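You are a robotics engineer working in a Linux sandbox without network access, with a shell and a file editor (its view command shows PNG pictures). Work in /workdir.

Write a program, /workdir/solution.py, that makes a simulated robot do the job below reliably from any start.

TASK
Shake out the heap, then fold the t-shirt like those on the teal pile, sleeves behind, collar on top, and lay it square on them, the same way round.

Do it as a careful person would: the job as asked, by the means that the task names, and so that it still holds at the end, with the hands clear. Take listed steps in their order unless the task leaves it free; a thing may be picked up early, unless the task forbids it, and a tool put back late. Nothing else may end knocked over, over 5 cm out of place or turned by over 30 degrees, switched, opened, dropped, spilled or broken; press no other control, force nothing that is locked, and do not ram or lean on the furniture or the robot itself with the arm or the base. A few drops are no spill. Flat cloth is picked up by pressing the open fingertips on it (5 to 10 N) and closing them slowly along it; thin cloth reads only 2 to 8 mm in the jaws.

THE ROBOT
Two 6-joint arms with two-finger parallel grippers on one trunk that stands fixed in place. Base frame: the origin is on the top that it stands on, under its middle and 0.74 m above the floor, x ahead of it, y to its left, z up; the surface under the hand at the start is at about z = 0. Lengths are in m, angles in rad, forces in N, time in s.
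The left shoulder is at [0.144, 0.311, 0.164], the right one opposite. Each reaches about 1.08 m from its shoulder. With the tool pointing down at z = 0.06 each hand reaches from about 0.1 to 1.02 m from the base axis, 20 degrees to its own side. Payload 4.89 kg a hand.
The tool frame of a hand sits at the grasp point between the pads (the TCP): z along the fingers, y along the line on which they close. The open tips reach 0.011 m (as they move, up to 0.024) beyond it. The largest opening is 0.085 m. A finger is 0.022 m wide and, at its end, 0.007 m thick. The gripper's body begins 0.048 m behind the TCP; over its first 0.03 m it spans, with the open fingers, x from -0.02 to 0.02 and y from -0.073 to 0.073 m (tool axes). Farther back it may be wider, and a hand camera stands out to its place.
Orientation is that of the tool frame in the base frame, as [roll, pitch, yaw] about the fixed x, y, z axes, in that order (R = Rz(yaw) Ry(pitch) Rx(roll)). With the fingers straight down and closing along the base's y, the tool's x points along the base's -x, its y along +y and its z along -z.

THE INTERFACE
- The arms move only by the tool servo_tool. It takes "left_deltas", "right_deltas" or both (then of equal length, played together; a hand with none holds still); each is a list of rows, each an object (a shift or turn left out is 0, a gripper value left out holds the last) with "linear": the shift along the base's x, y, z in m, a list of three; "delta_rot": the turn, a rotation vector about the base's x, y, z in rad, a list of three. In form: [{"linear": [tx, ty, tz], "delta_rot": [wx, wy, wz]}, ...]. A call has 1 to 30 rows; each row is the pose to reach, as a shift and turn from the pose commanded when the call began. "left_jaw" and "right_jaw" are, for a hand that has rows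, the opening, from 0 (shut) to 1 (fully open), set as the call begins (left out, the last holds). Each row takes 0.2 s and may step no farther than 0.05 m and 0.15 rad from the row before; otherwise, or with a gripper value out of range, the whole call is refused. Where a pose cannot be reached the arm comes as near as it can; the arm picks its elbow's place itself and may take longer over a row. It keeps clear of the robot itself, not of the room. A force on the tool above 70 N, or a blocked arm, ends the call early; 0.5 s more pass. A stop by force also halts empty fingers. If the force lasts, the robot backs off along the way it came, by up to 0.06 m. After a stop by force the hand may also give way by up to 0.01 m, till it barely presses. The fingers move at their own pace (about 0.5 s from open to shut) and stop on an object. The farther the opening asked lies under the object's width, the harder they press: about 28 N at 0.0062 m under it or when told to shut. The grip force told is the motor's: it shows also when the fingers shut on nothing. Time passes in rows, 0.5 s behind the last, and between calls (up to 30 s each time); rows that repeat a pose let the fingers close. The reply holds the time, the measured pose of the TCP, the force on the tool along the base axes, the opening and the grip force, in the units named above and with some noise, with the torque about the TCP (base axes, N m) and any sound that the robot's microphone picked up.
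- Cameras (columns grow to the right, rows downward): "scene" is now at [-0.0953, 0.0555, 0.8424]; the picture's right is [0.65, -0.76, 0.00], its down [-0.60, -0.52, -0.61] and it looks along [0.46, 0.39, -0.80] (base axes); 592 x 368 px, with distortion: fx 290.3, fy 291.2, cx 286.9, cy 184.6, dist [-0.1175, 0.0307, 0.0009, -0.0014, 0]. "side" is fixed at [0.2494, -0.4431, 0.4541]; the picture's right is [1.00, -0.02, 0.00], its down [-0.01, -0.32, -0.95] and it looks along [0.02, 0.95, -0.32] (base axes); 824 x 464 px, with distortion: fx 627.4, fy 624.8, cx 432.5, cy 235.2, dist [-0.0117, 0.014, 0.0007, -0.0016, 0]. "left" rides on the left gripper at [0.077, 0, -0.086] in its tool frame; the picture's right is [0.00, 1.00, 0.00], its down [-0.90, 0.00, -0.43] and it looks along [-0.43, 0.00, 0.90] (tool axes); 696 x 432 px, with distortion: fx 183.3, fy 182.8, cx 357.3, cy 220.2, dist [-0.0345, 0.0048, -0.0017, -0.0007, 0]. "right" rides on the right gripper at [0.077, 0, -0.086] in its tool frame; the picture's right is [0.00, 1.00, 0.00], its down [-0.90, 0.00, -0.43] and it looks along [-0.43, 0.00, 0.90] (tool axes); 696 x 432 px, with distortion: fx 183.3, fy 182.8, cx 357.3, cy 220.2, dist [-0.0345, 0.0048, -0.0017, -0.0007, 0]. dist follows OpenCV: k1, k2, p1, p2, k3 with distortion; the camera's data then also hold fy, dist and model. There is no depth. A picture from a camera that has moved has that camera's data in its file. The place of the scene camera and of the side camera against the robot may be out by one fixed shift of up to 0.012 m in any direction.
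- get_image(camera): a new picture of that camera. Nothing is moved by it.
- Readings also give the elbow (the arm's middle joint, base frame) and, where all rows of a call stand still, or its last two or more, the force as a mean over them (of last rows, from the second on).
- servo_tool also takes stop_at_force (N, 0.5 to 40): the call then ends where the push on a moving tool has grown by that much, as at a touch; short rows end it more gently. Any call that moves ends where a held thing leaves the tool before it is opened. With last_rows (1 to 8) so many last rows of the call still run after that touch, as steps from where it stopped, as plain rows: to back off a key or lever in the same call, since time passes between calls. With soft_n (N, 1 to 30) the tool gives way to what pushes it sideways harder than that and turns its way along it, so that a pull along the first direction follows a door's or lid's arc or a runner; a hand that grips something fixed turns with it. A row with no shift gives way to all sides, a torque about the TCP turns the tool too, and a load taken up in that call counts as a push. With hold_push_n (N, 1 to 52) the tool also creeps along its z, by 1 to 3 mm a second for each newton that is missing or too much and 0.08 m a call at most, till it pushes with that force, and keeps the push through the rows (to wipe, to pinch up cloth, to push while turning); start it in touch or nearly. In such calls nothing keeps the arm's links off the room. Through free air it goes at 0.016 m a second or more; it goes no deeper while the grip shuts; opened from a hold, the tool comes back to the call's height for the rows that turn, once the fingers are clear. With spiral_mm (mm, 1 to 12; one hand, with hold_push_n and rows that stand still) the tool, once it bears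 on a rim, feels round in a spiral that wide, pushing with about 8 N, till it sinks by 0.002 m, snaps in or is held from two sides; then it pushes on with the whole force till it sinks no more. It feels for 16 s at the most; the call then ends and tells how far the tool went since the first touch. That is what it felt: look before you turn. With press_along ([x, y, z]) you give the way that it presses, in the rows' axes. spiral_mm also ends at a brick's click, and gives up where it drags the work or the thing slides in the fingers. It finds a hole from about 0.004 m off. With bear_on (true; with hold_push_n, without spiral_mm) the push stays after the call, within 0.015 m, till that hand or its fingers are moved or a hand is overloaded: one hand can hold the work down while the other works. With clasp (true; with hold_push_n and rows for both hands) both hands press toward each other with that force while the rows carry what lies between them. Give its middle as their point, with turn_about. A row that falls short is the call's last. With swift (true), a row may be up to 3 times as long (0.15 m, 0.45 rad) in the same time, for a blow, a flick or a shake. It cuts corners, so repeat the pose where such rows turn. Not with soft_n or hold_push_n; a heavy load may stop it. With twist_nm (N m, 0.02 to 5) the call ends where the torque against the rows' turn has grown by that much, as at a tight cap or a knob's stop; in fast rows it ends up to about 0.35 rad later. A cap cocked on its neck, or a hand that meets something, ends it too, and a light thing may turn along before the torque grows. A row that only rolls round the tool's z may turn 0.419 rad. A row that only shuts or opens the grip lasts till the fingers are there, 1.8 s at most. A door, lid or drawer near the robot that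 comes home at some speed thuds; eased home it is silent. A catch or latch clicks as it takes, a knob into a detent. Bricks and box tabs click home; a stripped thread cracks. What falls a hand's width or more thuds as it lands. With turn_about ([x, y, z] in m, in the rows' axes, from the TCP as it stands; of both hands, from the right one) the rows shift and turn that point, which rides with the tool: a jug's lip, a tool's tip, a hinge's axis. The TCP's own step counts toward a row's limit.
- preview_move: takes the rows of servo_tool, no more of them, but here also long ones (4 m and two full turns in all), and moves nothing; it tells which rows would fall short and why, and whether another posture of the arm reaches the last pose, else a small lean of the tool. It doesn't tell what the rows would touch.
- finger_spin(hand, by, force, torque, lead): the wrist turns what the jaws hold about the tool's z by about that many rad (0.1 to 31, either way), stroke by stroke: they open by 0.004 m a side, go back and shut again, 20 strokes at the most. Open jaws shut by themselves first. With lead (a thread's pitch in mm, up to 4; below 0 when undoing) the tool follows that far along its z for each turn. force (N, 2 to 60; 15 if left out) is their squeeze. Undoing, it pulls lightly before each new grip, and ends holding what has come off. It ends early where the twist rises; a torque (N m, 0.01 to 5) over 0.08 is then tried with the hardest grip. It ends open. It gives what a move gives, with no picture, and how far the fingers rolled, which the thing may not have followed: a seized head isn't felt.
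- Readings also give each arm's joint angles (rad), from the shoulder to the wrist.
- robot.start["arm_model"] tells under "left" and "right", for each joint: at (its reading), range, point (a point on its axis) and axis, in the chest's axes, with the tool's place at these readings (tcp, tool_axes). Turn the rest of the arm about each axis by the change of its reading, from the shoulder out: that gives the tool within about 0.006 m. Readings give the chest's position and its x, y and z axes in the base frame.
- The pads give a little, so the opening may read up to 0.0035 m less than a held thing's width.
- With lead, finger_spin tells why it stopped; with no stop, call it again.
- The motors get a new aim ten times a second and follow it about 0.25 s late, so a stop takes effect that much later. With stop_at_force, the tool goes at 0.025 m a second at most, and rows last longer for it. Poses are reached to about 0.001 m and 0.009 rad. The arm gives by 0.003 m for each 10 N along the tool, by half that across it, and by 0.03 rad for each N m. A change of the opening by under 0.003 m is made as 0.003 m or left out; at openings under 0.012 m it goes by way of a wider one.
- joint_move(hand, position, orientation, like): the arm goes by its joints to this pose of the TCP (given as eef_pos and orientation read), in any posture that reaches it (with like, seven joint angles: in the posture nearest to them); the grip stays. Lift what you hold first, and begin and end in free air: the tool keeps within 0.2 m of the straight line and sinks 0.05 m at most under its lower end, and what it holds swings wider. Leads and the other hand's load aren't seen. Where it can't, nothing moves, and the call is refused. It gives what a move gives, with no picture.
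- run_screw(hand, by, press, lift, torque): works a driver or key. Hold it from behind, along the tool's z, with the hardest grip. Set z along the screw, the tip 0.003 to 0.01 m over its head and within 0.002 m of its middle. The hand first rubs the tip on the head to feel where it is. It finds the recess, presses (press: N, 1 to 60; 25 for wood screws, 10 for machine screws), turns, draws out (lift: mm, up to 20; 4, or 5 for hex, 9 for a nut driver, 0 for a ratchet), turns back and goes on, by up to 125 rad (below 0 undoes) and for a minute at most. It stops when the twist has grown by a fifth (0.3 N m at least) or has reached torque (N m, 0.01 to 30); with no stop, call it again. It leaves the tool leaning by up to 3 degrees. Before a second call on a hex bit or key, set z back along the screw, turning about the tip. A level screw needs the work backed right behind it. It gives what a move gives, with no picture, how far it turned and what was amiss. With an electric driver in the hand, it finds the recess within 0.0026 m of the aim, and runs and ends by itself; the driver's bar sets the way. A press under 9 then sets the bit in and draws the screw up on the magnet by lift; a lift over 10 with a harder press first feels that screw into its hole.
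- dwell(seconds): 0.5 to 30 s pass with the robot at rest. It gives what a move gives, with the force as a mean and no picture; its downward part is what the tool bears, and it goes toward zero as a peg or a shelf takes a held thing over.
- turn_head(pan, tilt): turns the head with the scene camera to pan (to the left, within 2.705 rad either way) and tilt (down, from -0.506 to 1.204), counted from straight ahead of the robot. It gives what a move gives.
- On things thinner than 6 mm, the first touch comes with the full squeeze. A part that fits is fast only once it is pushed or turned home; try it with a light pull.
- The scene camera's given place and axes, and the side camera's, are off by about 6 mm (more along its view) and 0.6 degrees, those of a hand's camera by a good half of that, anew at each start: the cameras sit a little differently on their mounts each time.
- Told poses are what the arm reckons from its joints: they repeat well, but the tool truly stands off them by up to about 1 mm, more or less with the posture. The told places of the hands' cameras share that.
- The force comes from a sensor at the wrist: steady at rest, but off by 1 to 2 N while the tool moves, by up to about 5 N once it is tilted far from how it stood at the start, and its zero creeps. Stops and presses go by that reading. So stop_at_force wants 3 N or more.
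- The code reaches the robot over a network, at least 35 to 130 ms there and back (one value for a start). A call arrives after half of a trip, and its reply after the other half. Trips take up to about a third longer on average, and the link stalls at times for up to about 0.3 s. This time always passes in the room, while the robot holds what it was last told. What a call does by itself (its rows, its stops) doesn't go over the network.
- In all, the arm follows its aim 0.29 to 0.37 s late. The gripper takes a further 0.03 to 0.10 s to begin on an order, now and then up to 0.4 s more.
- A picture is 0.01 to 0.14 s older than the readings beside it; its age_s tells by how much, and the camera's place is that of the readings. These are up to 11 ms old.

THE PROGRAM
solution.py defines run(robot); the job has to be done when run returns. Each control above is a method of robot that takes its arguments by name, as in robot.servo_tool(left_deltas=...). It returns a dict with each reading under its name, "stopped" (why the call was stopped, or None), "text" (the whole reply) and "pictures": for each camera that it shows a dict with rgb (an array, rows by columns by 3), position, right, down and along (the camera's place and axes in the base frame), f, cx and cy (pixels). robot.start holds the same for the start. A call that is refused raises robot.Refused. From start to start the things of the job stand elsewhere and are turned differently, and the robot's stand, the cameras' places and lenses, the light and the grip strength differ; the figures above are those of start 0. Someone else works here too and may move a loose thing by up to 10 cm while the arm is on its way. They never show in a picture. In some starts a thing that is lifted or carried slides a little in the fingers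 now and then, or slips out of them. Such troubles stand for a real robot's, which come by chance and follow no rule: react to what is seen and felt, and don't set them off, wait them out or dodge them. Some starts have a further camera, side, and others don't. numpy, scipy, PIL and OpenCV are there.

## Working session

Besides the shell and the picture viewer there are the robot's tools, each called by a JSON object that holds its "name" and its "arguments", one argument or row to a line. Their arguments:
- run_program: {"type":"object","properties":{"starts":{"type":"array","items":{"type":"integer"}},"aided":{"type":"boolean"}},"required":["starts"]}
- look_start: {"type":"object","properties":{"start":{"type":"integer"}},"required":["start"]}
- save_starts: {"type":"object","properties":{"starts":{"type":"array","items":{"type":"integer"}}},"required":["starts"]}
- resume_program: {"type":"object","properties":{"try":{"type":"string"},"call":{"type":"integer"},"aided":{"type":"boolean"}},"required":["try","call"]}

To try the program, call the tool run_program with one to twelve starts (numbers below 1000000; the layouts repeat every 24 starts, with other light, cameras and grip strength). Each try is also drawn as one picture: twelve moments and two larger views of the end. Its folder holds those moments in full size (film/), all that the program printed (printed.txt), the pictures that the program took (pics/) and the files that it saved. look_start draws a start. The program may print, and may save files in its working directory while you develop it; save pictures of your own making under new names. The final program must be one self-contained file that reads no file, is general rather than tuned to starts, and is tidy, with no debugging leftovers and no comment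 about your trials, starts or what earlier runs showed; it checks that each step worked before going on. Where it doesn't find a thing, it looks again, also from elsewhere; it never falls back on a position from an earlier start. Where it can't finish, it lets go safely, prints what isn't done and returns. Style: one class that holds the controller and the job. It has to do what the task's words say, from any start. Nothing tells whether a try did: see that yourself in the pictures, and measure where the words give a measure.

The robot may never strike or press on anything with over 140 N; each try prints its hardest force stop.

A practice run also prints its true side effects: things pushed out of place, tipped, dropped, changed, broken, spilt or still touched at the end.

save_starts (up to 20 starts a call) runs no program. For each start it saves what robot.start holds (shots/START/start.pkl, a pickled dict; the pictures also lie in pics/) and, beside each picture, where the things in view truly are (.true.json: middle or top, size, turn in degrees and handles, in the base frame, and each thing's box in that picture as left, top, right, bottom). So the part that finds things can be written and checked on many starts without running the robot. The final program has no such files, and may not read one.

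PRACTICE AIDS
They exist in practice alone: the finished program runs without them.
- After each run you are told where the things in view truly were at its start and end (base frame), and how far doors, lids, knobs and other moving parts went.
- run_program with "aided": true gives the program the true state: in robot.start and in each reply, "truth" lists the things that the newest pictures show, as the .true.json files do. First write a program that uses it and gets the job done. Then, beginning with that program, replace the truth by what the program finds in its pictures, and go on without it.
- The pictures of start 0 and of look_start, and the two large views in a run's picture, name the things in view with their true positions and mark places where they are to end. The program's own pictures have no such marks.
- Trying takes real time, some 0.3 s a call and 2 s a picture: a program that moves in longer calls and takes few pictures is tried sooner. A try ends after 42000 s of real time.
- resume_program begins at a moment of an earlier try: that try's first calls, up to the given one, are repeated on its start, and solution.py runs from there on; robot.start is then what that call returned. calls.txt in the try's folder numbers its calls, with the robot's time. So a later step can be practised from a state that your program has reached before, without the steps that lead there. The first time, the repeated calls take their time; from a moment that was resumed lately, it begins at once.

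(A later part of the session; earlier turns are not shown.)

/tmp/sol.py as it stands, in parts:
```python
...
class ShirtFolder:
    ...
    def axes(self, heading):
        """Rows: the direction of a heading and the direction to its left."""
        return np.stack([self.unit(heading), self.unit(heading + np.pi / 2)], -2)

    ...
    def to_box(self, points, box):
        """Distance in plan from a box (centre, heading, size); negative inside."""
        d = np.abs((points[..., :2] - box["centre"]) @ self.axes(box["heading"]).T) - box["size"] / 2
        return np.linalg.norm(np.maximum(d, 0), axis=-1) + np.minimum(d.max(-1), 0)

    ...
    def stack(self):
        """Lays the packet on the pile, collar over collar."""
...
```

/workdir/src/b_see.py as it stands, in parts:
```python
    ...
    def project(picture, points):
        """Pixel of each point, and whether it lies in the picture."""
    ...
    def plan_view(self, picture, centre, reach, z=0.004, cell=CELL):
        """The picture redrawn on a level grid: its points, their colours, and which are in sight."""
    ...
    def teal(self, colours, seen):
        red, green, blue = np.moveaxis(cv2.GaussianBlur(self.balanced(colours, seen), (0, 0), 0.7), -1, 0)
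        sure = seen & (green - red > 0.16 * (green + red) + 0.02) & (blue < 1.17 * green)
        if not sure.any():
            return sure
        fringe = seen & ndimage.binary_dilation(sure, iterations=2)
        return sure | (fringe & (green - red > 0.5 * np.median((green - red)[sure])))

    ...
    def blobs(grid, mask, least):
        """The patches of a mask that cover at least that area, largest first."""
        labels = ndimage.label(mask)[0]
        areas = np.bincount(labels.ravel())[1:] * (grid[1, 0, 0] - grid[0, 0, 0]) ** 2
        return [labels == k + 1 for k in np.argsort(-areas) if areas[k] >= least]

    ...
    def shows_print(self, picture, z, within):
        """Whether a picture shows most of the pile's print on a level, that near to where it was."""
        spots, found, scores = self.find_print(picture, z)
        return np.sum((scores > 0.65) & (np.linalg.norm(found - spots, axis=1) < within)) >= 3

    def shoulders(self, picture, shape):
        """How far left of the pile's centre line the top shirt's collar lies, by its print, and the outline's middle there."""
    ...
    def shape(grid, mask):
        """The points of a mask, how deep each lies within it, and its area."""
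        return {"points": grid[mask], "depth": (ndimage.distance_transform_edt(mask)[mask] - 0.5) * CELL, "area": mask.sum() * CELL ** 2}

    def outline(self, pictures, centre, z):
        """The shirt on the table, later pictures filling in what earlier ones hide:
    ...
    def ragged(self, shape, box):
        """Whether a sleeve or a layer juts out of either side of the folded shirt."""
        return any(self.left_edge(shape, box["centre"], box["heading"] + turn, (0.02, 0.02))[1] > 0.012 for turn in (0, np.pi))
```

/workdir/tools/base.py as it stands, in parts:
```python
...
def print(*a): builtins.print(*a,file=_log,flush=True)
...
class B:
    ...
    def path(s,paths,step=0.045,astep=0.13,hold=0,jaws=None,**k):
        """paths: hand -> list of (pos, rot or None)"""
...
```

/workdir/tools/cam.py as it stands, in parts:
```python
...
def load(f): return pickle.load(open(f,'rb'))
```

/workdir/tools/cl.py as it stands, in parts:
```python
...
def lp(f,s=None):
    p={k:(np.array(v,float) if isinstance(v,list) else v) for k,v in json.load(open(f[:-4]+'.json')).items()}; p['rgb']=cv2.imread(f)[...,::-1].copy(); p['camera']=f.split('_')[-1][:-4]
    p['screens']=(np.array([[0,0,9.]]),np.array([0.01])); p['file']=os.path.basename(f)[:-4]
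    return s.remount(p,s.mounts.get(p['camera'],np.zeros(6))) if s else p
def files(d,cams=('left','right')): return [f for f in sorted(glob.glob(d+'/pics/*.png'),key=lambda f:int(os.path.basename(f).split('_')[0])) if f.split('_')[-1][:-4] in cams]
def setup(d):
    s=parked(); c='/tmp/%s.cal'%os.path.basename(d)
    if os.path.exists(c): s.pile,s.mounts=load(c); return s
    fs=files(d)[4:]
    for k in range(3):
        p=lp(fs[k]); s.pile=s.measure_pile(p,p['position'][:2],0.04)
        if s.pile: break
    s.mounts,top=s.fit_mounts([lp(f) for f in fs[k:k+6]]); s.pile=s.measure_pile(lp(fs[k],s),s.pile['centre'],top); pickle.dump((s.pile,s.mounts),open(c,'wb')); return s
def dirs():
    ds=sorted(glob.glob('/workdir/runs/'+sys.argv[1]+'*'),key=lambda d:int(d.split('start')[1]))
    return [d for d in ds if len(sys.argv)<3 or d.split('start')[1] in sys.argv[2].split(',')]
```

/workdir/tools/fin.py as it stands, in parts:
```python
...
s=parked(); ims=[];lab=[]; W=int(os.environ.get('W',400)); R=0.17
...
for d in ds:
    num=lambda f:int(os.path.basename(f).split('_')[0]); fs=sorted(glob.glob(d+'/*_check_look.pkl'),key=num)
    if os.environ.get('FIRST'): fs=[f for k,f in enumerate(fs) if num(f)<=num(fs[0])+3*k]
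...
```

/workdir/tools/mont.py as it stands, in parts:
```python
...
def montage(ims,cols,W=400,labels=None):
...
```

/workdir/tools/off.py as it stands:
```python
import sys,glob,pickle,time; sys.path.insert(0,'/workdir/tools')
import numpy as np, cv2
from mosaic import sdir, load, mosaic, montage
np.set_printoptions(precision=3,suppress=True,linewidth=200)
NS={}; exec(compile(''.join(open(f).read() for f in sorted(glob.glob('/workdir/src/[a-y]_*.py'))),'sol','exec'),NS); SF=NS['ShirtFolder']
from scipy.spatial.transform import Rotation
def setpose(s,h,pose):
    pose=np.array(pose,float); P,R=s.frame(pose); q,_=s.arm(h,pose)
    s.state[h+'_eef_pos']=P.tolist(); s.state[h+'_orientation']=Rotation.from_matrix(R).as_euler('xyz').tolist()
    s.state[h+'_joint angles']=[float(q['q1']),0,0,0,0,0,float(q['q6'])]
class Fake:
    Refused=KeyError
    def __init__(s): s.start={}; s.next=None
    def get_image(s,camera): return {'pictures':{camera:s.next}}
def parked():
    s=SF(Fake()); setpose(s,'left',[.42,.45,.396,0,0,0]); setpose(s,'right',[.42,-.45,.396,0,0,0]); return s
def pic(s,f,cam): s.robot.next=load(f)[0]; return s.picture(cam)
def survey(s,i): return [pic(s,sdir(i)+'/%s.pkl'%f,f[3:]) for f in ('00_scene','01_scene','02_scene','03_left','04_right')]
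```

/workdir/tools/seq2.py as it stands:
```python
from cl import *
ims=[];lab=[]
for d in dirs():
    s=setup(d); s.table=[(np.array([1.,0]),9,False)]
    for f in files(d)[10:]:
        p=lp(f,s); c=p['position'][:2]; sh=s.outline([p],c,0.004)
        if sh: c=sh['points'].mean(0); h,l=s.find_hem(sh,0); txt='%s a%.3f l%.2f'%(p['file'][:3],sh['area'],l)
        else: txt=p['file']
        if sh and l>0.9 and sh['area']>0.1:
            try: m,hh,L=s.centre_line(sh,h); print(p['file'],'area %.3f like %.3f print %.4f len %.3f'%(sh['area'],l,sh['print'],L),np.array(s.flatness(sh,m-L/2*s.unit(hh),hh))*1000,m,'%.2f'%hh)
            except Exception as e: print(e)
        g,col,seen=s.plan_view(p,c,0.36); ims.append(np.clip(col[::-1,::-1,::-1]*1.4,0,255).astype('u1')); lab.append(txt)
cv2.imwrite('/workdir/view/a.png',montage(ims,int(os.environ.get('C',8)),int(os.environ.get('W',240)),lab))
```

{"name": "run_program", "arguments": {
  "starts": [1306,1307,1308,1309,1310,1311,1312,1313,1314,1315,1316,1318]
}}

```text
start 1306: the program ran to its end; ended at 236 s after 119 calls; force stops 0; side effects: none; picture: runs/051_start1306/film.png
truly, at the start (base frame, m): snowflake t-shirt middle [0.307, 0.222, 0.032], its own corners (two of the hem, then the upper outer ends) [[0.229, 0.207, 0.001], [0.3, 0.224, 0.001], [0.369, 0.13, 0.001], [0.242, 0.291, 0.001]], the middle of its top edge [0.393, 0.21, 0.005], 21% lying open
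truly, at the end (base frame, m): snowflake t-shirt middle [0.071, -0.198, 0.057], its own corners (two of the hem, then the upper outer ends) [[0.155, -0.203, 0.044], [0.153, -0.241, 0.047], [0.093, -0.167, 0.069], [0.093, -0.241, 0.065]], the middle of its top edge [0.189, -0.216, 0.043], 26% lying open; folded teal t-shirt middle [0.09, -0.197, 0.031], turned -98.0 degrees; folded teal t-shirt middle [0.096, -0.203, 0.01], turned -99.0 degrees

start 1307: the program ran to its end; ended at 254 s after 124 calls; force stops 0; side effects: none; picture: runs/051_start1307/film.png
truly, at the start (base frame, m): snowflake t-shirt middle [0.319, 0.317, 0.032], its own corners (two of the hem, then the upper outer ends) [[0.242, 0.296, 0.001], [0.312, 0.319, 0.001], [0.387, 0.23, 0.001], [0.25, 0.381, 0.001]], the middle of its top edge [0.406, 0.311, 0.005], 20% lying open; mailer leaflet middle [0.619, 0.88, 0.113], turned -90.0 degrees
truly, at the end (base frame, m): snowflake t-shirt middle [0.112, -0.18, 0.054], its own corners (two of the hem, then the upper outer ends) [[0.185, -0.129, 0.046], [0.208, -0.203, 0.047], [0.14, -0.134, 0.057], [0.153, -0.221, 0.055]], the middle of its top edge [0.237, -0.175, 0.043], 28% lying open; folded teal t-shirt middle [0.125, -0.181, 0.031], turned -87.0 degrees; folded teal t-shirt middle [0.135, -0.178, 0.01], turned -88.0 degrees

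start 1308: the program ran to its end; ended at 245 s after 118 calls; force stops 0; side effects: none; picture: runs/051_start1308/film.png
truly, at the start (base frame, m): snowflake t-shirt middle [0.321, 0.225, 0.032], its own corners (two of the hem, then the upper outer ends) [[0.242, 0.224, 0.001], [0.315, 0.229, 0.001], [0.366, 0.124, 0.001], [0.27, 0.305, 0.001]], the middle of its top edge [0.404, 0.198, 0.005], 21% lying open; mailer leaflet middle [0.619, 0.88, 0.113], turned -90.0 degrees
truly, at the end (base frame, m): snowflake t-shirt middle [0.087, -0.186, 0.055], its own corners (two of the hem, then the upper outer ends) [[0.166, -0.103, 0.044], [0.159, -0.209, 0.051], [0.11, -0.146, 0.054], [0.141, -0.201, 0.068]], the middle of its top edge [0.208, -0.168, 0.043], 28% lying open; folded teal t-shirt middle [0.116, -0.184, 0.031], turned -77.0 degrees; folded teal t-shirt middle [0.124, -0.176, 0.01], turned -78.0 degrees

start 1309: the program ran to its end; ended at 252 s after 124 calls; force stops 0; side effects: none; picture: runs/051_start1309/film.png
truly, at the start (base frame, m): snowflake t-shirt middle [0.231, -0.241, 0.032], its own corners (two of the hem, then the upper outer ends) [[0.305, -0.27, 0.001], [0.236, -0.247, 0.001], [0.228, -0.131, 0.001], [0.249, -0.334, 0.001]], the middle of its top edge [0.165, -0.185, 0.005], 21% lying open; folded teal t-shirt middle [0.416, 0.19, 0.031], turned 87.0 degrees; folded teal t-shirt middle [0.408, 0.192, 0.01], turned 85.0 degrees
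truly, at the end (base frame, m): snowflake t-shirt middle [0.433, 0.186, 0.056], its own corners (two of the hem, then the upper outer ends) [[0.355, 0.145, 0.043], [0.35, 0.202, 0.046], [0.412, 0.163, 0.058], [0.423, 0.217, 0.06]], the middle of its top edge [0.306, 0.198, 0.043], 27% lying open; folded teal t-shirt middle [0.416, 0.19, 0.031], turned 87.0 degrees; folded teal t-shirt middle [0.408, 0.192, 0.01], turned 85.0 degrees

start 1310: the program ran to its end; ended at 251 s after 121 calls; force stops 0; side effects: none; picture: runs/051_start1310/film.png
truly, at the start (base frame, m): snowflake t-shirt middle [0.285, 0.287, 0.032], its own corners (two of the hem, then the upper outer ends) [[0.206, 0.28, 0.001], [0.278, 0.291, 0.001], [0.337, 0.191, 0.001], [0.227, 0.362, 0.001]], the middle of its top edge [0.369, 0.267, 0.005], 20% lying open; mailer leaflet middle [0.569, 0.83, 0.113], turned -90.0 degrees
truly, at the end (base frame, m): snowflake t-shirt middle [0.017, -0.195, 0.057], its own corners (two of the hem, then the upper outer ends) [[0.087, -0.172, 0.044], [0.084, -0.254, 0.052], [0.078, -0.172, 0.062], [0.029, -0.231, 0.065]], the middle of its top edge [0.142, -0.196, 0.043], 27% lying open; folded teal t-shirt middle [0.031, -0.196, 0.031], turned -96.0 degrees; folded teal t-shirt middle [0.038, -0.2, 0.01], turned -97.0 degrees

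start 1311: the program ran to its end; ended at 252 s after 122 calls; force stops 0; side effects: none; picture: runs/051_start1311/film.png
truly, at the start (base frame, m): snowflake t-shirt middle [0.516, -0.359, 0.032], its own corners (two of the hem, then the upper outer ends) [[0.583, -0.317, 0.002], [0.524, -0.359, 0.001], [0.425, -0.298, 0.001], [0.602, -0.399, 0.001]], the middle of its top edge [0.432, -0.381, 0.005], 21% lying open; folded teal t-shirt middle [0.278, 0.037, 0.031], turned 158.0 degrees; folded teal t-shirt middle [0.276, 0.031, 0.01], turned 157.0 degrees
truly, at the end (base frame, m): snowflake t-shirt middle [0.282, 0.05, 0.057], its own corners (two of the hem, then the upper outer ends) [[0.255, -0.02, 0.051], [0.217, 0.004, 0.051], [0.263, 0.016, 0.055], [0.307, 0.051, 0.055]], the middle of its top edge [0.243, -0.067, 0.043], 27% lying open; folded teal t-shirt middle [0.278, 0.037, 0.031], turned 158.0 degrees; folded teal t-shirt middle [0.276, 0.031, 0.01], turned 157.0 degrees

start 1312: the program ran to its end; ended at 245 s after 124 calls; force stops 0; side effects: none; picture: runs/051_start1312/film.png
truly, at the start (base frame, m): snowflake t-shirt middle [0.252, -0.312, 0.032], its own corners (two of the hem, then the upper outer ends) [[0.328, -0.289, 0.001], [0.26, -0.314, 0.001], [0.181, -0.228, 0.001], [0.324, -0.374, 0.001]], the middle of its top edge [0.165, -0.309, 0.005], 20% lying open; folded teal t-shirt middle [0.377, 0.182, 0.031], turned 75.0 degrees; folded teal t-shirt middle [0.371, 0.185, 0.01], turned 74.0 degrees
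truly, at the end (base frame, m): snowflake t-shirt middle [0.392, 0.182, 0.055], its own corners (two of the hem, then the upper outer ends) [[0.3, 0.171, 0.048], [0.336, 0.238, 0.05], [0.348, 0.176, 0.056], [0.38, 0.222, 0.065]], the middle of its top edge [0.273, 0.208, 0.043], 28% lying open; folded teal t-shirt middle [0.377, 0.182, 0.031], turned 75.0 degrees; folded teal t-shirt middle [0.371, 0.185, 0.01], turned 74.0 degrees

start 1313: the program ran to its end; ended at 248 s after 117 calls; force stops 0; side effects: none; picture: runs/051_start1313/film.png
truly, at the start (base frame, m): snowflake t-shirt middle [0.28, 0.212, 0.032], its own corners (two of the hem, then the upper outer ends) [[0.203, 0.23, 0.001], [0.275, 0.217, 0.001], [0.3, 0.104, 0.001], [0.249, 0.301, 0.001]], the middle of its top edge [0.355, 0.166, 0.005], 21% lying open; mailer leaflet middle [0.619, 0.88, 0.113], turned -90.0 degrees
truly, at the end (base frame, m): snowflake t-shirt middle [0.09, -0.206, 0.058], its own corners (two of the hem, then the upper outer ends) [[0.163, -0.183, 0.044], [0.175, -0.239, 0.05], [0.132, -0.187, 0.061], [0.103, -0.244, 0.074]], the middle of its top edge [0.212, -0.205, 0.043], 27% lying open; folded teal t-shirt middle [0.104, -0.204, 0.031], turned -93.0 degrees; folded teal t-shirt middle [0.112, -0.206, 0.01], turned -94.0 degrees

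start 1314: the program ran to its end; ended at 245 s after 119 calls; force stops 0; side effects: none; picture: runs/051_start1314/film.png
truly, at the start (base frame, m): snowflake t-shirt middle [0.253, 0.173, 0.032], its own corners (two of the hem, then the upper outer ends) [[0.175, 0.164, 0.001], [0.246, 0.177, 0.001], [0.308, 0.078, 0.001], [0.194, 0.247, 0.001]], the middle of its top edge [0.339, 0.155, 0.005], 21% lying open; mailer leaflet middle [0.569, 0.83, 0.113], turned -90.0 degrees
truly, at the end (base frame, m): snowflake t-shirt middle [0.033, -0.187, 0.057], its own corners (two of the hem, then the upper outer ends) [[0.126, -0.174, 0.052], [0.109, -0.241, 0.05], [0.079, -0.219, 0.076], [0.056, -0.201, 0.072]], the middle of its top edge [0.15, -0.197, 0.043], 26% lying open; folded teal t-shirt middle [0.056, -0.183, 0.031], turned -99.0 degrees; folded teal t-shirt middle [0.063, -0.189, 0.01], turned -100.0 degrees

start 1315: the program ran to its end; ended at 811 s after 368 calls; force stops 0; side effects: none; picture: runs/051_start1315/film.png
truly, at the start (base frame, m): snowflake t-shirt middle [0.285, 0.266, 0.032], its own corners (two of the hem, then the upper outer ends) [[0.205, 0.267, 0.001], [0.278, 0.27, 0.001], [0.327, 0.164, 0.001], [0.235, 0.347, 0.001]], the middle of its top edge [0.367, 0.237, 0.005], 21% lying open; mailer leaflet middle [0.569, 0.83, 0.113], turned -90.0 degrees
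truly, at the end (base frame, m): snowflake t-shirt middle [-0.004, -0.193, 0.057], its own corners (two of the hem, then the upper outer ends) [[0.085, -0.191, 0.053], [0.089, -0.243, 0.047], [0.033, -0.173, 0.063], [0.04, -0.221, 0.073]], the middle of its top edge [0.102, -0.183, 0.047], 25% lying open; folded teal t-shirt middle [0.015, -0.191, 0.031], turned -92.0 degrees; folded teal t-shirt middle [0.022, -0.192, 0.01], turned -94.0 degrees

start 1316: the program ran to its end; ended at 244 s after 119 calls; force stops 0; side effects: none; picture: runs/051_start1316/film.png
truly, at the start (base frame, m): snowflake t-shirt middle [0.34, 0.297, 0.032], its own corners (two of the hem, then the upper outer ends) [[0.261, 0.289, 0.001], [0.333, 0.301, 0.001], [0.393, 0.201, 0.001], [0.281, 0.372, 0.001]], the middle of its top edge [0.424, 0.278, 0.005], 21% lying open
truly, at the end (base frame, m): snowflake t-shirt middle [0.107, -0.189, 0.056], its own corners (two of the hem, then the upper outer ends) [[0.19, -0.195, 0.056], [0.18, -0.267, 0.048], [0.143, -0.17, 0.067], [0.101, -0.218, 0.064]], the middle of its top edge [0.218, -0.238, 0.043], 27% lying open; folded teal t-shirt middle [0.125, -0.197, 0.031], turned -115.0 degrees; folded teal t-shirt middle [0.13, -0.194, 0.01], turned -116.0 degrees

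start 1318: the program ran to its end; ended at 227 s after 117 calls; force stops 0; side effects: none; picture: runs/051_start1318/film.png
truly, at the start (base frame, m): snowflake t-shirt middle [0.155, -0.236, 0.031], its own corners (two of the hem, then the upper outer ends) [[0.23, -0.213, 0.001], [0.161, -0.237, 0.001], [0.084, -0.149, 0.001], [0.225, -0.298, 0.001]], the middle of its top edge [0.067, -0.231, 0.005], 20% lying open; folded teal t-shirt middle [0.388, 0.197, 0.031], turned 73.0 degrees; folded teal t-shirt middle [0.382, 0.199, 0.01], turned 71.0 degrees
truly, at the end (base frame, m): snowflake t-shirt middle [0.399, 0.193, 0.058], its own corners (two of the hem, then the upper outer ends) [[0.323, 0.174, 0.052], [0.346, 0.229, 0.043], [0.363, 0.17, 0.058], [0.397, 0.221, 0.077]], the middle of its top edge [0.275, 0.231, 0.044], 27% lying open; folded teal t-shirt middle [0.388, 0.197, 0.031], turned 73.0 degrees; folded teal t-shirt middle [0.382, 0.199, 0.01], turned 71.0 degrees
```

```bash
cd /workdir; wc -c runs/051_*/printed.txt | tail -1; timeout 550 tools/py tools/fin2.py 051; cp view/a.png view/b.png; timeout 500 tools/py tools/seq2.py 051 1315
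```

```text
0 total
1306 141_right top -3 bot 4 L -3 R 2 | size [0.227 0.184] collar/middle [ 1. -5.] ragged [6. 1.] pile [ 0.087 -0.195] [0.22  0.178] 0.036
1307 145_right top 11 bot 6 L 11 R 1 | size [0.242 0.197] collar/middle [-2.  5.] ragged [2. 2.] pile [ 0.123 -0.181] [0.219 0.177] 0.035
1308 141_right top -10 bot 18 L 12 R 1 | size [0.234 0.197] collar/middle [-5.  6.] ragged [2. 4.] pile [ 0.114 -0.184] [0.22  0.179] 0.037
1309 149_left top 7 bot 4 L 3 R -3 | size [0.238 0.184] collar/middle [-6.  3.] ragged [4. 4.] pile [0.418 0.19 ] [0.219 0.177] 0.037
1310 140_right top 11 bot 5 L 4 R -0 | size [0.242 0.187] collar/middle [15.  2.] ragged [3. 1.] pile [ 0.029 -0.195] [0.22  0.178] 0.036
1311 146_left top 4 bot -0 L -6 R 3 | size [0.229 0.18 ] collar/middle [ 8. -5.] ragged [2. 3.] pile [0.279 0.039] [0.219 0.178] 0.037
1312 147_right top 4 bot 4 L -2 R 9 | size [0.234 0.191] collar/middle [ 3. -5.] ragged [1. 1.] pile [0.378 0.181] [0.22  0.179] 0.038
1313 140_right top 8 bot -0 L -3 R 1 | size [0.234 0.182] collar/middle [ 4. -2.] ragged [2. 2.] pile [ 0.103 -0.204] [0.218 0.177] 0.036
1314 142_right top -9 bot 10 L -7 R 11 | size [0.227 0.187] collar/middle [ 5. -9.] ragged [3. 1.] pile [ 0.054 -0.182] [0.219 0.178] 0.037
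1315 402_right top -11 bot 5 L -3 R 11 | size [0.22  0.192] collar/middle [ 4. -9.] ragged [1. 2.] pile [ 0.012 -0.19 ] [0.218 0.176] 0.036
1316 143_right top 2 bot 7 L -3 R -0 | size [0.235 0.181] collar/middle [ 5. -2.] ragged [3. 1.] pile [ 0.122 -0.196] [0.219 0.179] 0.036
1318 141_right top 16 bot 2 L -3 R -3 | size [0.244 0.177] collar/middle [-0. -0.] ragged [1. 2.] pile [0.388 0.196] [0.219 0.178] 0.030
076_left area 0.140 like 0.999 print 0.0001 len 0.434 [  0.    201.086] [0.351 0.08 ] -1.26
078_left area 0.140 like 0.999 print 0.0001 len 0.434 [  0.    201.586] [0.351 0.08 ] -1.26
093_right area 0.145 like 1.001 print 0.0053 len 0.427 [  0.    254.133] [0.376 0.09 ] 1.54
107_left area 0.136 like 0.994 print 0.0001 len 0.435 [  0.432 183.501] [0.336 0.079] -1.20
109_left area 0.135 like 0.994 print 0.0001 len 0.434 [  0.516 185.318] [0.337 0.078] -1.21
140_left area 0.127 like 0.985 print 0.0001 len 0.428 [  0.084 190.688] [0.351 0.053] -1.24
142_left area 0.128 like 0.984 print 0.0001 len 0.429 [  0.116 190.945] [0.352 0.052] -1.24
262_left area 0.111 like 0.900 print 0.0000 len 0.408 [  4.844 197.427] [ 0.352 -0.013] 1.56
315_left area 0.130 like 0.992 print 0.0000 len 0.430 [  0.068 177.2  ] [0.357 0.074] -1.30
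317_left area 0.129 like 0.992 print 0.0001 len 0.429 [  0.08  177.646] [0.356 0.074] -1.30
330_right area 0.138 like 0.994 print 0.0050 len 0.425 [  0.    227.038] [0.381 0.027] 1.59
342_left area 0.139 like 1.000 print 0.0001 len 0.431 [  0.    219.691] [0.361 0.09 ] -1.34
344_left area 0.139 like 0.999 print 0.0001 len 0.431 [  0.   220.28] [0.362 0.09 ] -1.34
357_left area 0.104 like 0.911 print 0.0000 len 0.421 [ 13.336 168.031] [0.361 0.07 ] 2.16
```

View /workdir/view/b.png

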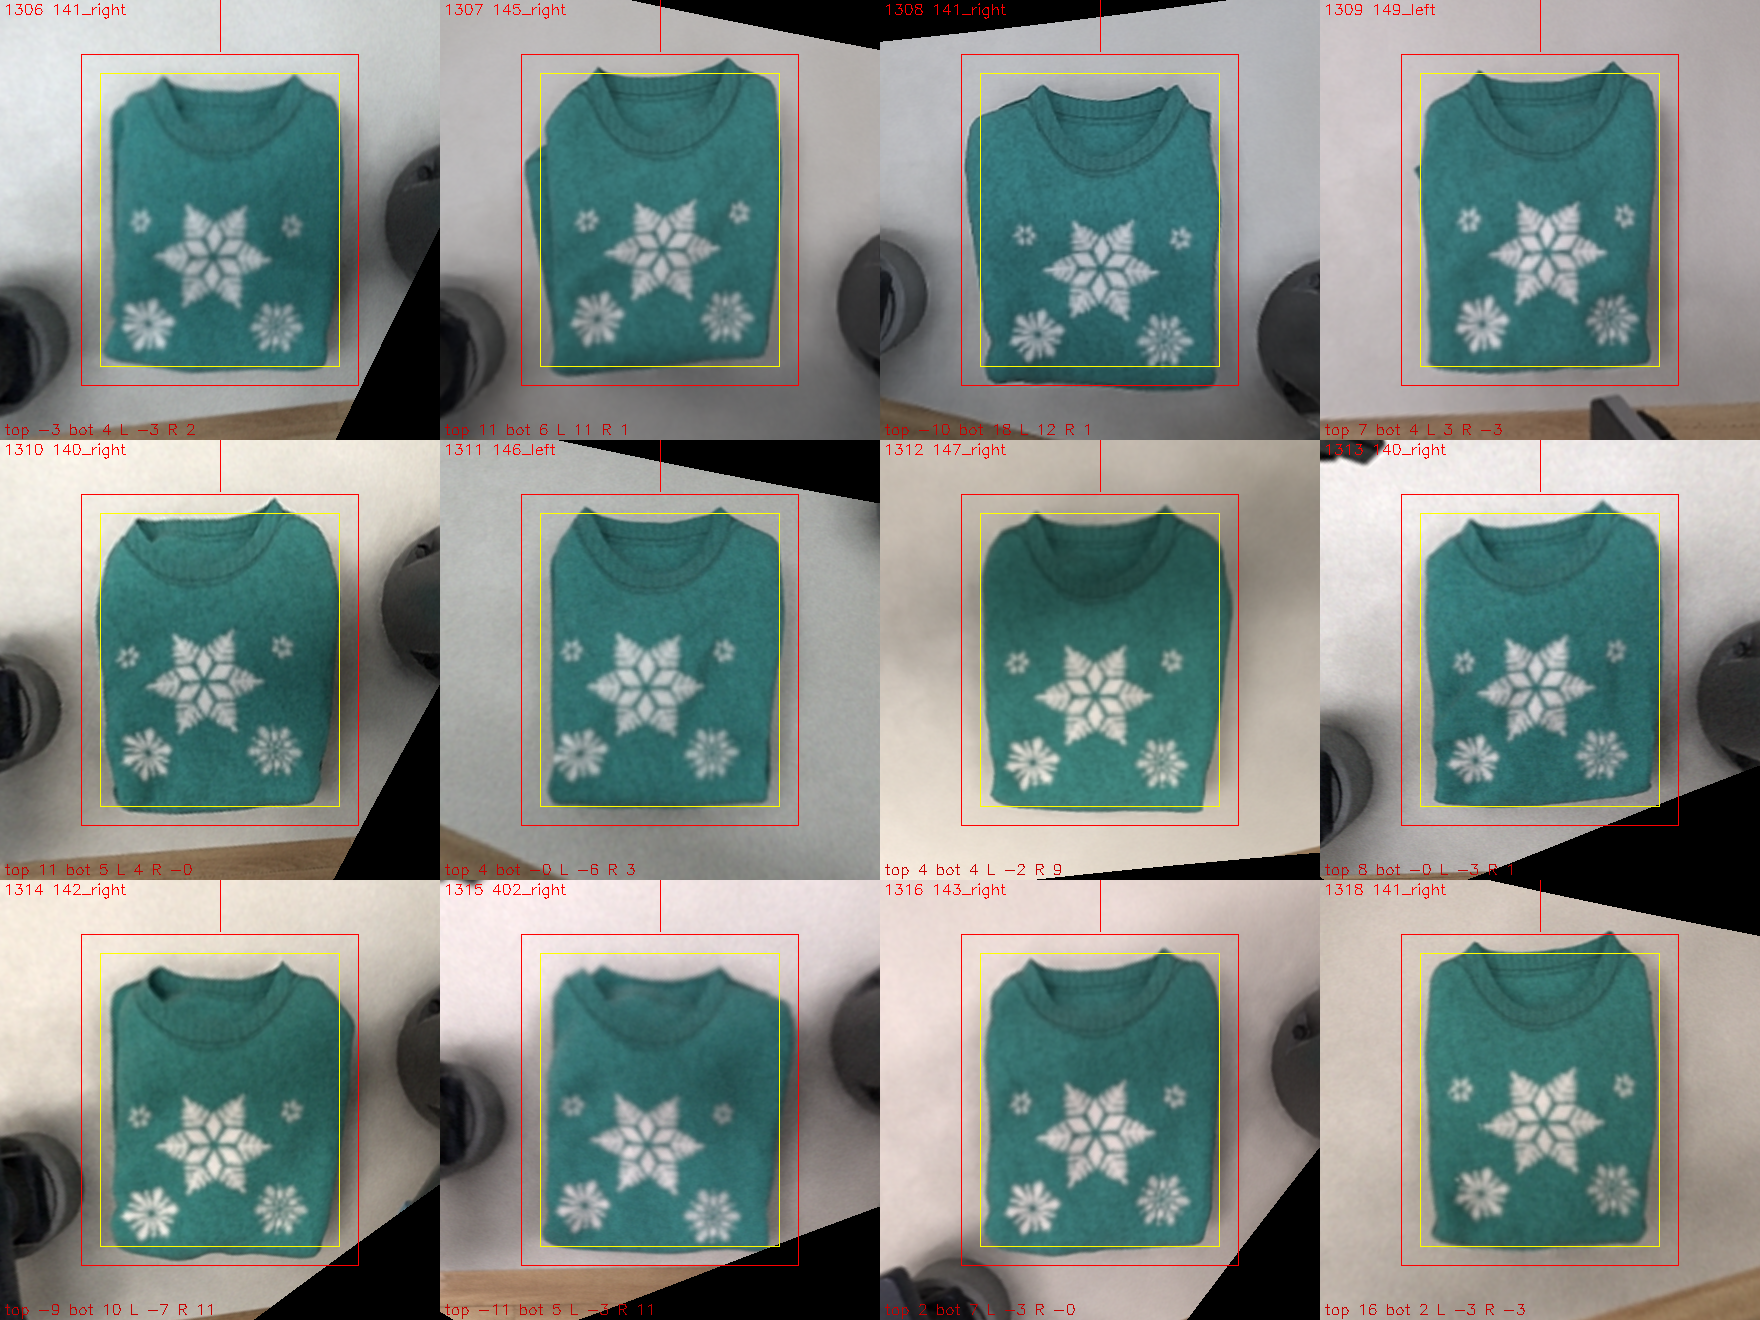

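View /workdir/view/a.png

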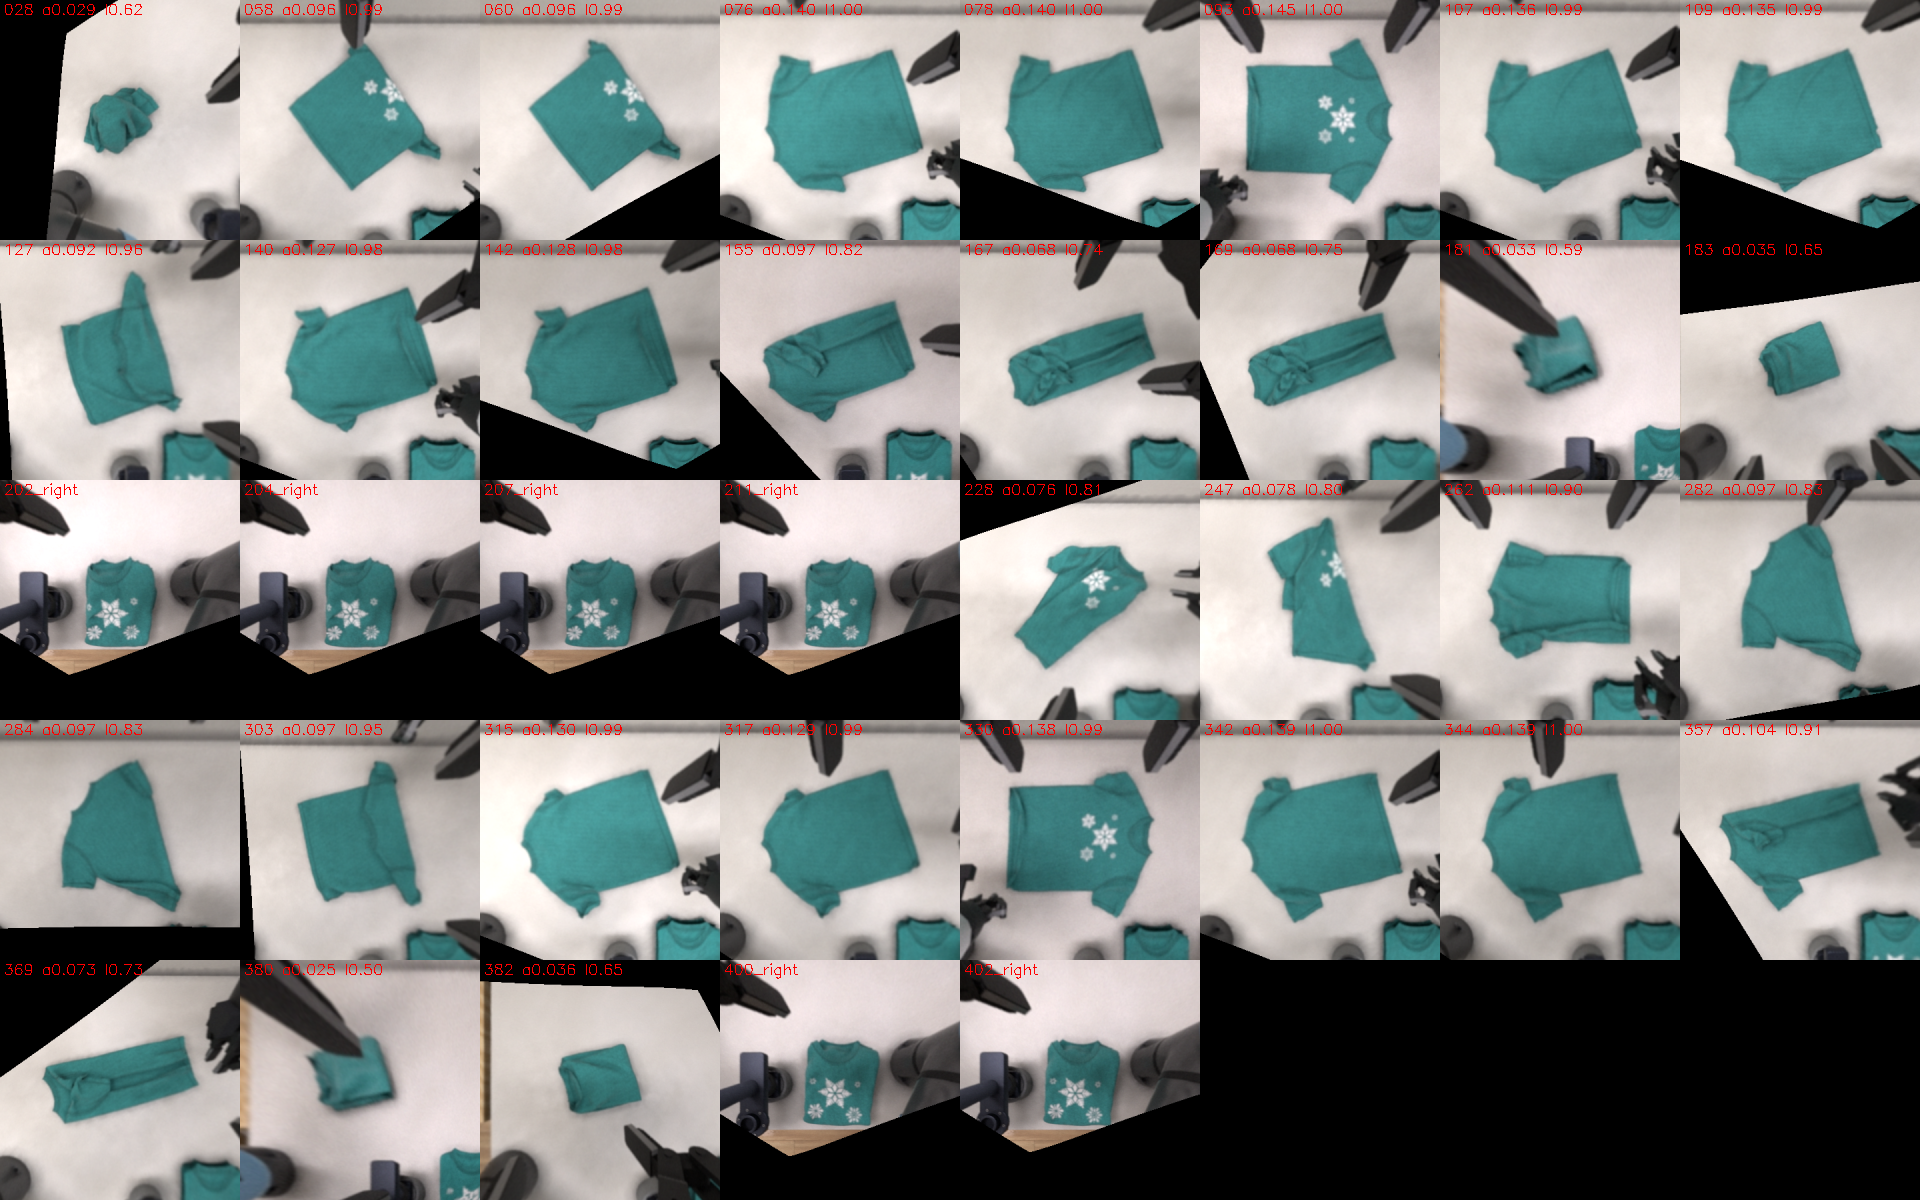

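```bash
cd /workdir && cat > tools/v2.py <<'EOF'
from cl import *
ims=[];lab=[]; W=600; R=0.15
for n in ('050_start1319','051_start1307','051_start1308'):
    d='/workdir/runs/'+n; s=setup(d); P=s.pile; p=lp(files(d)[-1],s); t=np.linspace(R,-R,W); ax=s.axes(P['heading'])
    loc=np.stack(np.meshgrid(t,t,indexing='ij'),-1); u,v,ins=s.project(p,np.concatenate([P['centre']+loc@ax,np.full((W,W,1),P['top']+0.018)],-1))
    col=cv2.remap(p['rgb'].astype('f4'),u.astype('f4'),v.astype('f4'),cv2.INTER_CUBIC); g=col[...,1]/np.median(col[s.teal(col,ins)][:,1])
    im=np.repeat(np.clip(140+260*(g-1),0,255).astype('u1')[...,None],3,-1).copy()
    for y in range(-120,121,10): x=int((R-y/1000)*W/2/R); cv2.line(im,(x,205),(x,215),(0,0,255))
    print(n,'camera in pile axes',(p['position'][:2]-P['centre'])@ax.T,p['position'][2]); ims.append(im); lab.append(n+' ticks 10 mm')
cv2.imwrite('/workdir/view/b.png',montage(ims,3,W,lab))
EOF
tools/py tools/v2.py; N=202,204 tools/py tools/fin2.py 051 1315; C=9 W=210 tools/py tools/seq2.py 050 1300,1305; ls runs/050_start1299/pics | grep png | sed -n '44,56p' | tr '\n' ' '; awk '$2>355 && $2<440' runs/050_start1299/calls.txt | tr '\n' ';'
```

```text
050_start1319 camera in pile axes [-0.    -0.004] 0.38093796317800716
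051_start1307 camera in pile axes [0.003 0.   ] 0.3840248935694118
051_start1308 camera in pile axes [ 0.    -0.001] 0.3809378270467315
1315 202_right top -5 bot 8 L -7 R 4 | size [0.229 0.181] collar/middle [23. -6.] ragged [2. 5.] pile [ 0.012 -0.19 ] [0.218 0.176] 0.036
1315 204_right top -5 bot 9 L -6 R 4 | size [0.23  0.182] collar/middle [23. -5.] ragged [2. 5.] pile [ 0.012 -0.19 ] [0.218 0.176] 0.036
060_left area 0.102 like 0.984 print 0.0023 len 0.311 [ 26.792 259.724] [ 0.471 -0.004] 2.60
077_left area 0.146 like 0.999 print 0.0001 len 0.437 [  0.    241.726] [ 0.396 -0.017] -1.03
079_left area 0.145 like 1.001 print 0.0001 len 0.435 [  0.    242.822] [ 0.398 -0.02 ] -1.04
093_right area 0.112 like 0.907 print 0.0000 len 0.401 [ 19.752 164.777] [ 0.389 -0.005] 2.62
076_left area 0.132 like 0.993 print 0.0001 len 0.434 [  0.444 190.064] [ 0.333 -0.239] -1.24
078_left area 0.132 like 0.992 print 0.0001 len 0.434 [  0.496 190.391] [ 0.332 -0.239] -1.24
093_left area 0.142 like 1.002 print 0.0051 len 0.428 [  0.    218.649] [ 0.254 -0.197] 2.50
106_right area 0.141 like 1.001 print 0.0002 len 0.428 [  0.    235.268] [ 0.337 -0.235] -1.26
208_scene.png 223_right.png 226_scene.png 239_right.png 241_right.png 243_right.png 246_scene.png 261_right.png 263_right.png 265_scene.png 279_right.png 282_scene.png 295_right.png 168 378.2 s servo_tool;169 379.1 s servo_tool;170 382.0 s servo_tool;171 385.8 s servo_tool;172 389.4 s servo_tool;173 392.4 s servo_tool;174 394.2 s servo_tool;175 396.6 s servo_tool;176 396.7 s get_image;177 403.4 s servo_tool;178 403.5 s get_image;179 405.0 s servo_tool;180 406.9 s servo_tool;181 408.1 s servo_tool;182 409.6 s servo_tool;183 415.3 s servo_tool;184 420.1 s servo_tool;185 421.0 s servo_tool;186 421.8 s servo_tool;187 422.7 s servo_tool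;188 426.3 s servo_tool;189 429.9 s servo_tool;190 432.2 s servo_tool;191 435.0 s servo_tool;192 435.1 s get_image;
```

View /workdir/view/b.png

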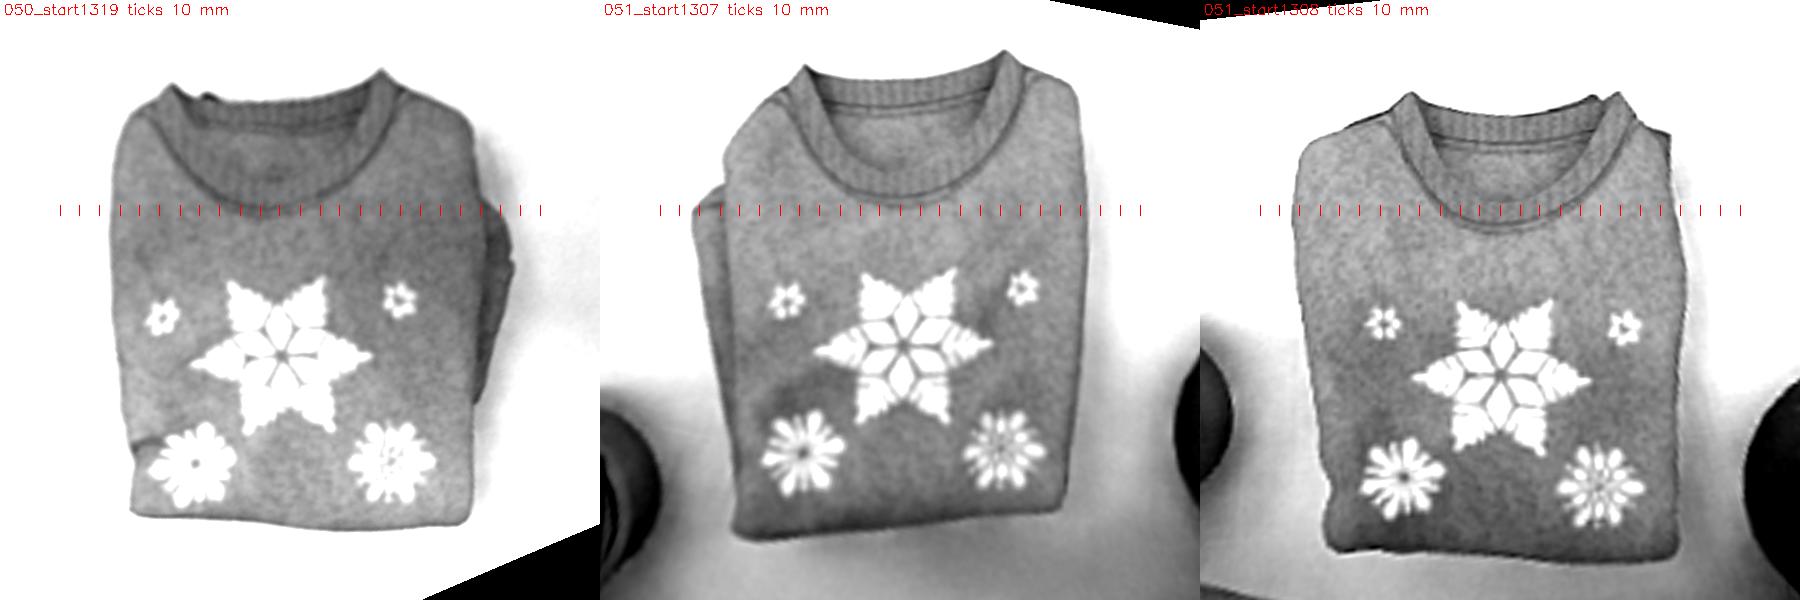

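View /workdir/view/a.png

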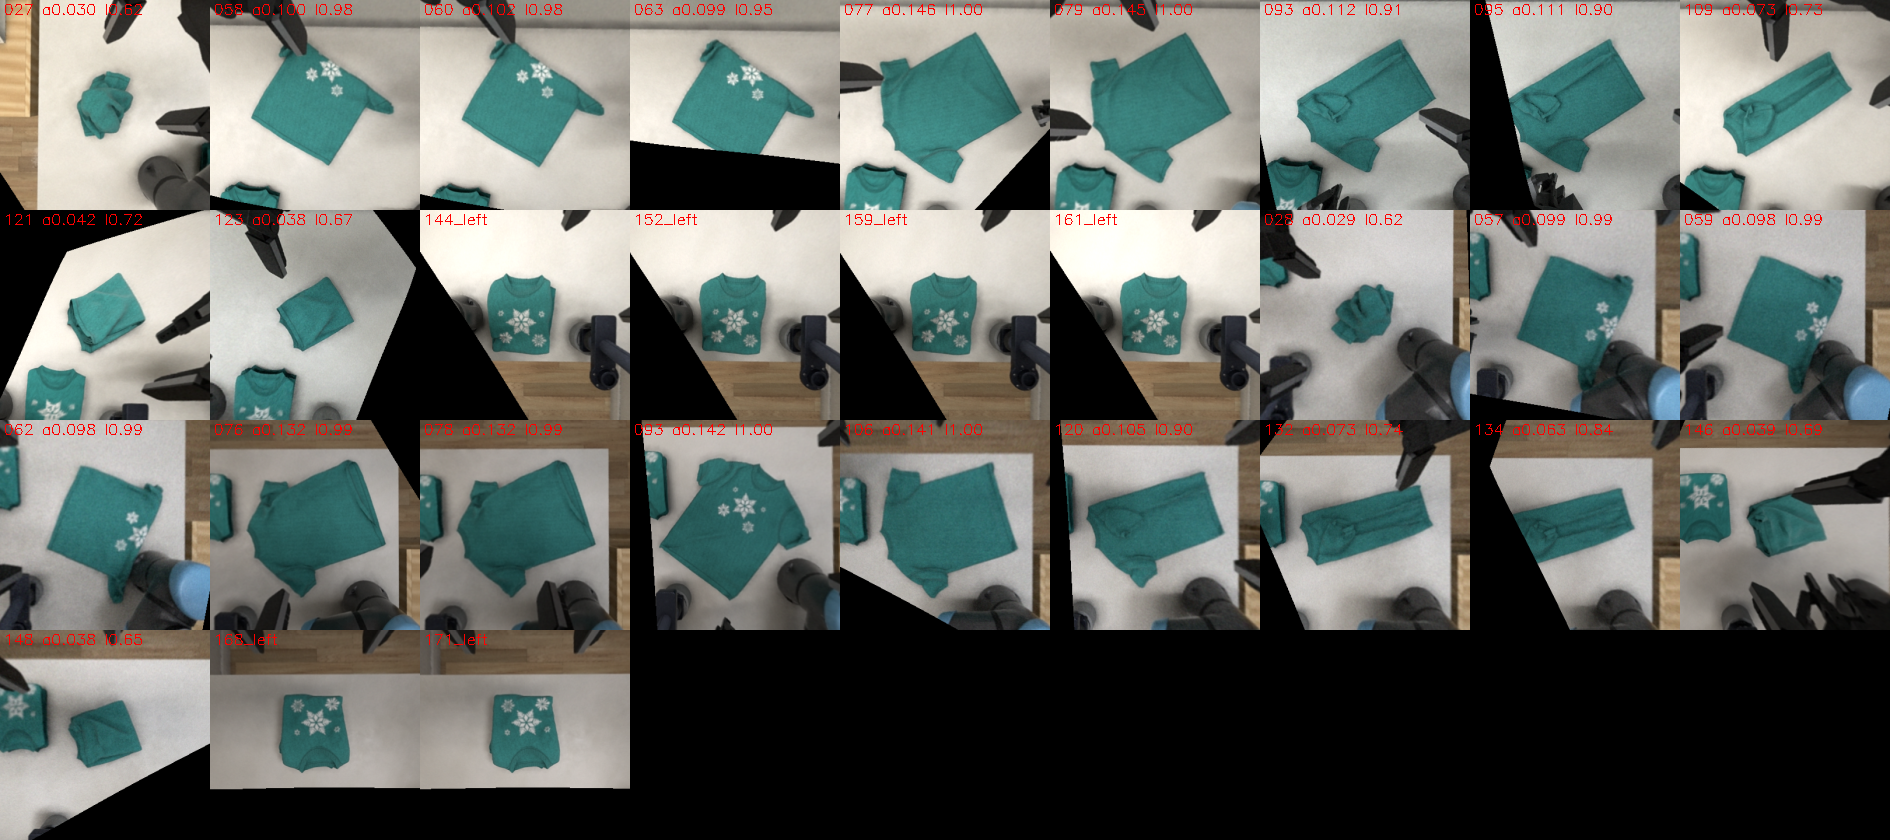

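```bash
cd /workdir && awk '$1>=192 && $1<=206' runs/050_start1299/calls.txt | tr '\n' ';'; echo; awk '$3=="get_image"{printf "%s ",$1}' runs/050_start1299/calls.txt; echo; ls runs/050_start1299/pics | grep png | tr '\n' ' '; cat > tools/st.py <<'EOF'
from cl import *
import re
num=lambda f:int(os.path.basename(f).split('_')[0]); out=[]
def meas(s,p):
    P=s.pile; g,c,seen=s.plan_view(p,P['centre'],0.3,P['top']+0.015); b=s.blobs(g,ndimage.binary_opening(s.teal(c,seen)),0.02); sh=s.shape(g,ndimage.binary_fill_holes(b[0]))
    return dict(local=(sh['points']-P['centre'])@s.axes(P['heading']).T,sh=s.shoulders(p,sh),over=s.to_box(sh['points'],P).max(),rag=s.ragged(sh,P),size=P['size'])
for d in sorted(glob.glob('/workdir/runs/04[123568]_*')):
    fs=sorted(glob.glob(d+'/*_check_look.pkl'),key=num)
    if not fs: continue
    try: s=setup(d)
    except Exception as e: print('skip',d,e); continue
    k=0
    for i,f in enumerate(fs):
        if i and num(f)>num(fs[i-1])+10: k+=1
        p=load(f)[0]; out.append((os.path.basename(d).replace('start','')+'_%d'%k,f,meas(s,p)))
for d in sorted(glob.glob('/workdir/runs/05[01]_*')):
    s=setup(d); s.table=[(np.array([1.,0]),9,False)]; k=0; on=False
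    for f in files(d)[14:]:
        p=lp(f,s)
        if np.linalg.norm(p['position'][:2]-s.pile['centre'])<0.14 and not s.outline([p],s.pile['centre'],0.004) and not s.shows_print(p,s.pile['top'],0.003): out.append((os.path.basename(d).replace('start','')+'_%d'%k,f,meas(s,p))); on=True
        elif on: k+=1; on=False
pickle.dump(out,open('/tmp/st.pkl','wb')); print(len(out))
EOF
timeout 570 tools/py tools/st.py
```

```text
192 435.1 s get_image;193 449.8 s servo_tool;194 449.9 s get_image;195 451.4 s servo_tool;196 452.5 s servo_tool;197 453.7 s servo_tool;198 455.0 s servo_tool;199 460.7 s servo_tool;200 466.3 s servo_tool;201 467.2 s servo_tool;202 471.5 s servo_tool;203 476.5 s servo_tool;204 478.6 s servo_tool;205 481.6 s servo_tool;206 481.7 s get_image;

000_left.png 000_right.png 000_scene.png 000_side.png 003_scene.png 005_scene.png 007_scene.png 009_left.png 010_right.png 012_left.png 015_left.png 017_left.png 020_right.png 022_right.png 025_right.png 028_right.png 031_scene.png 057_right.png 060_scene.png 072_right.png 075_scene.png 082_scene.png 086_left.png 089_left.png 091_scene.png 098_scene.png 102_right.png 105_scene.png 115_left.png 118_right.png 120_scene.png 138_right.png 146_right.png 148_right.png 151_right.png 154_right.png 157_scene.png 171_left.png 174_left.png 176_left.png 178_scene.png 195_right.png 205_right.png 208_scene.png 223_right.png 226_scene.png 239_right.png 241_right.png 243_right.png 246_scene.png 261_right.png 263_right.png 265_scene.png 279_right.png 282_scene.png 295_right.png 297_scene.png 315_left.png 317_scene.png 334_left.png 336_scene.png 346_right.png 348_scene.png 354_scene.png 358_right.png 360_right.png 362_scene.png 368_scene.png 372_right.png 374_scene.png 383_left.png 385_right.png 387_scene.png 403_right.png 410_right.png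 412_right.png 402
```

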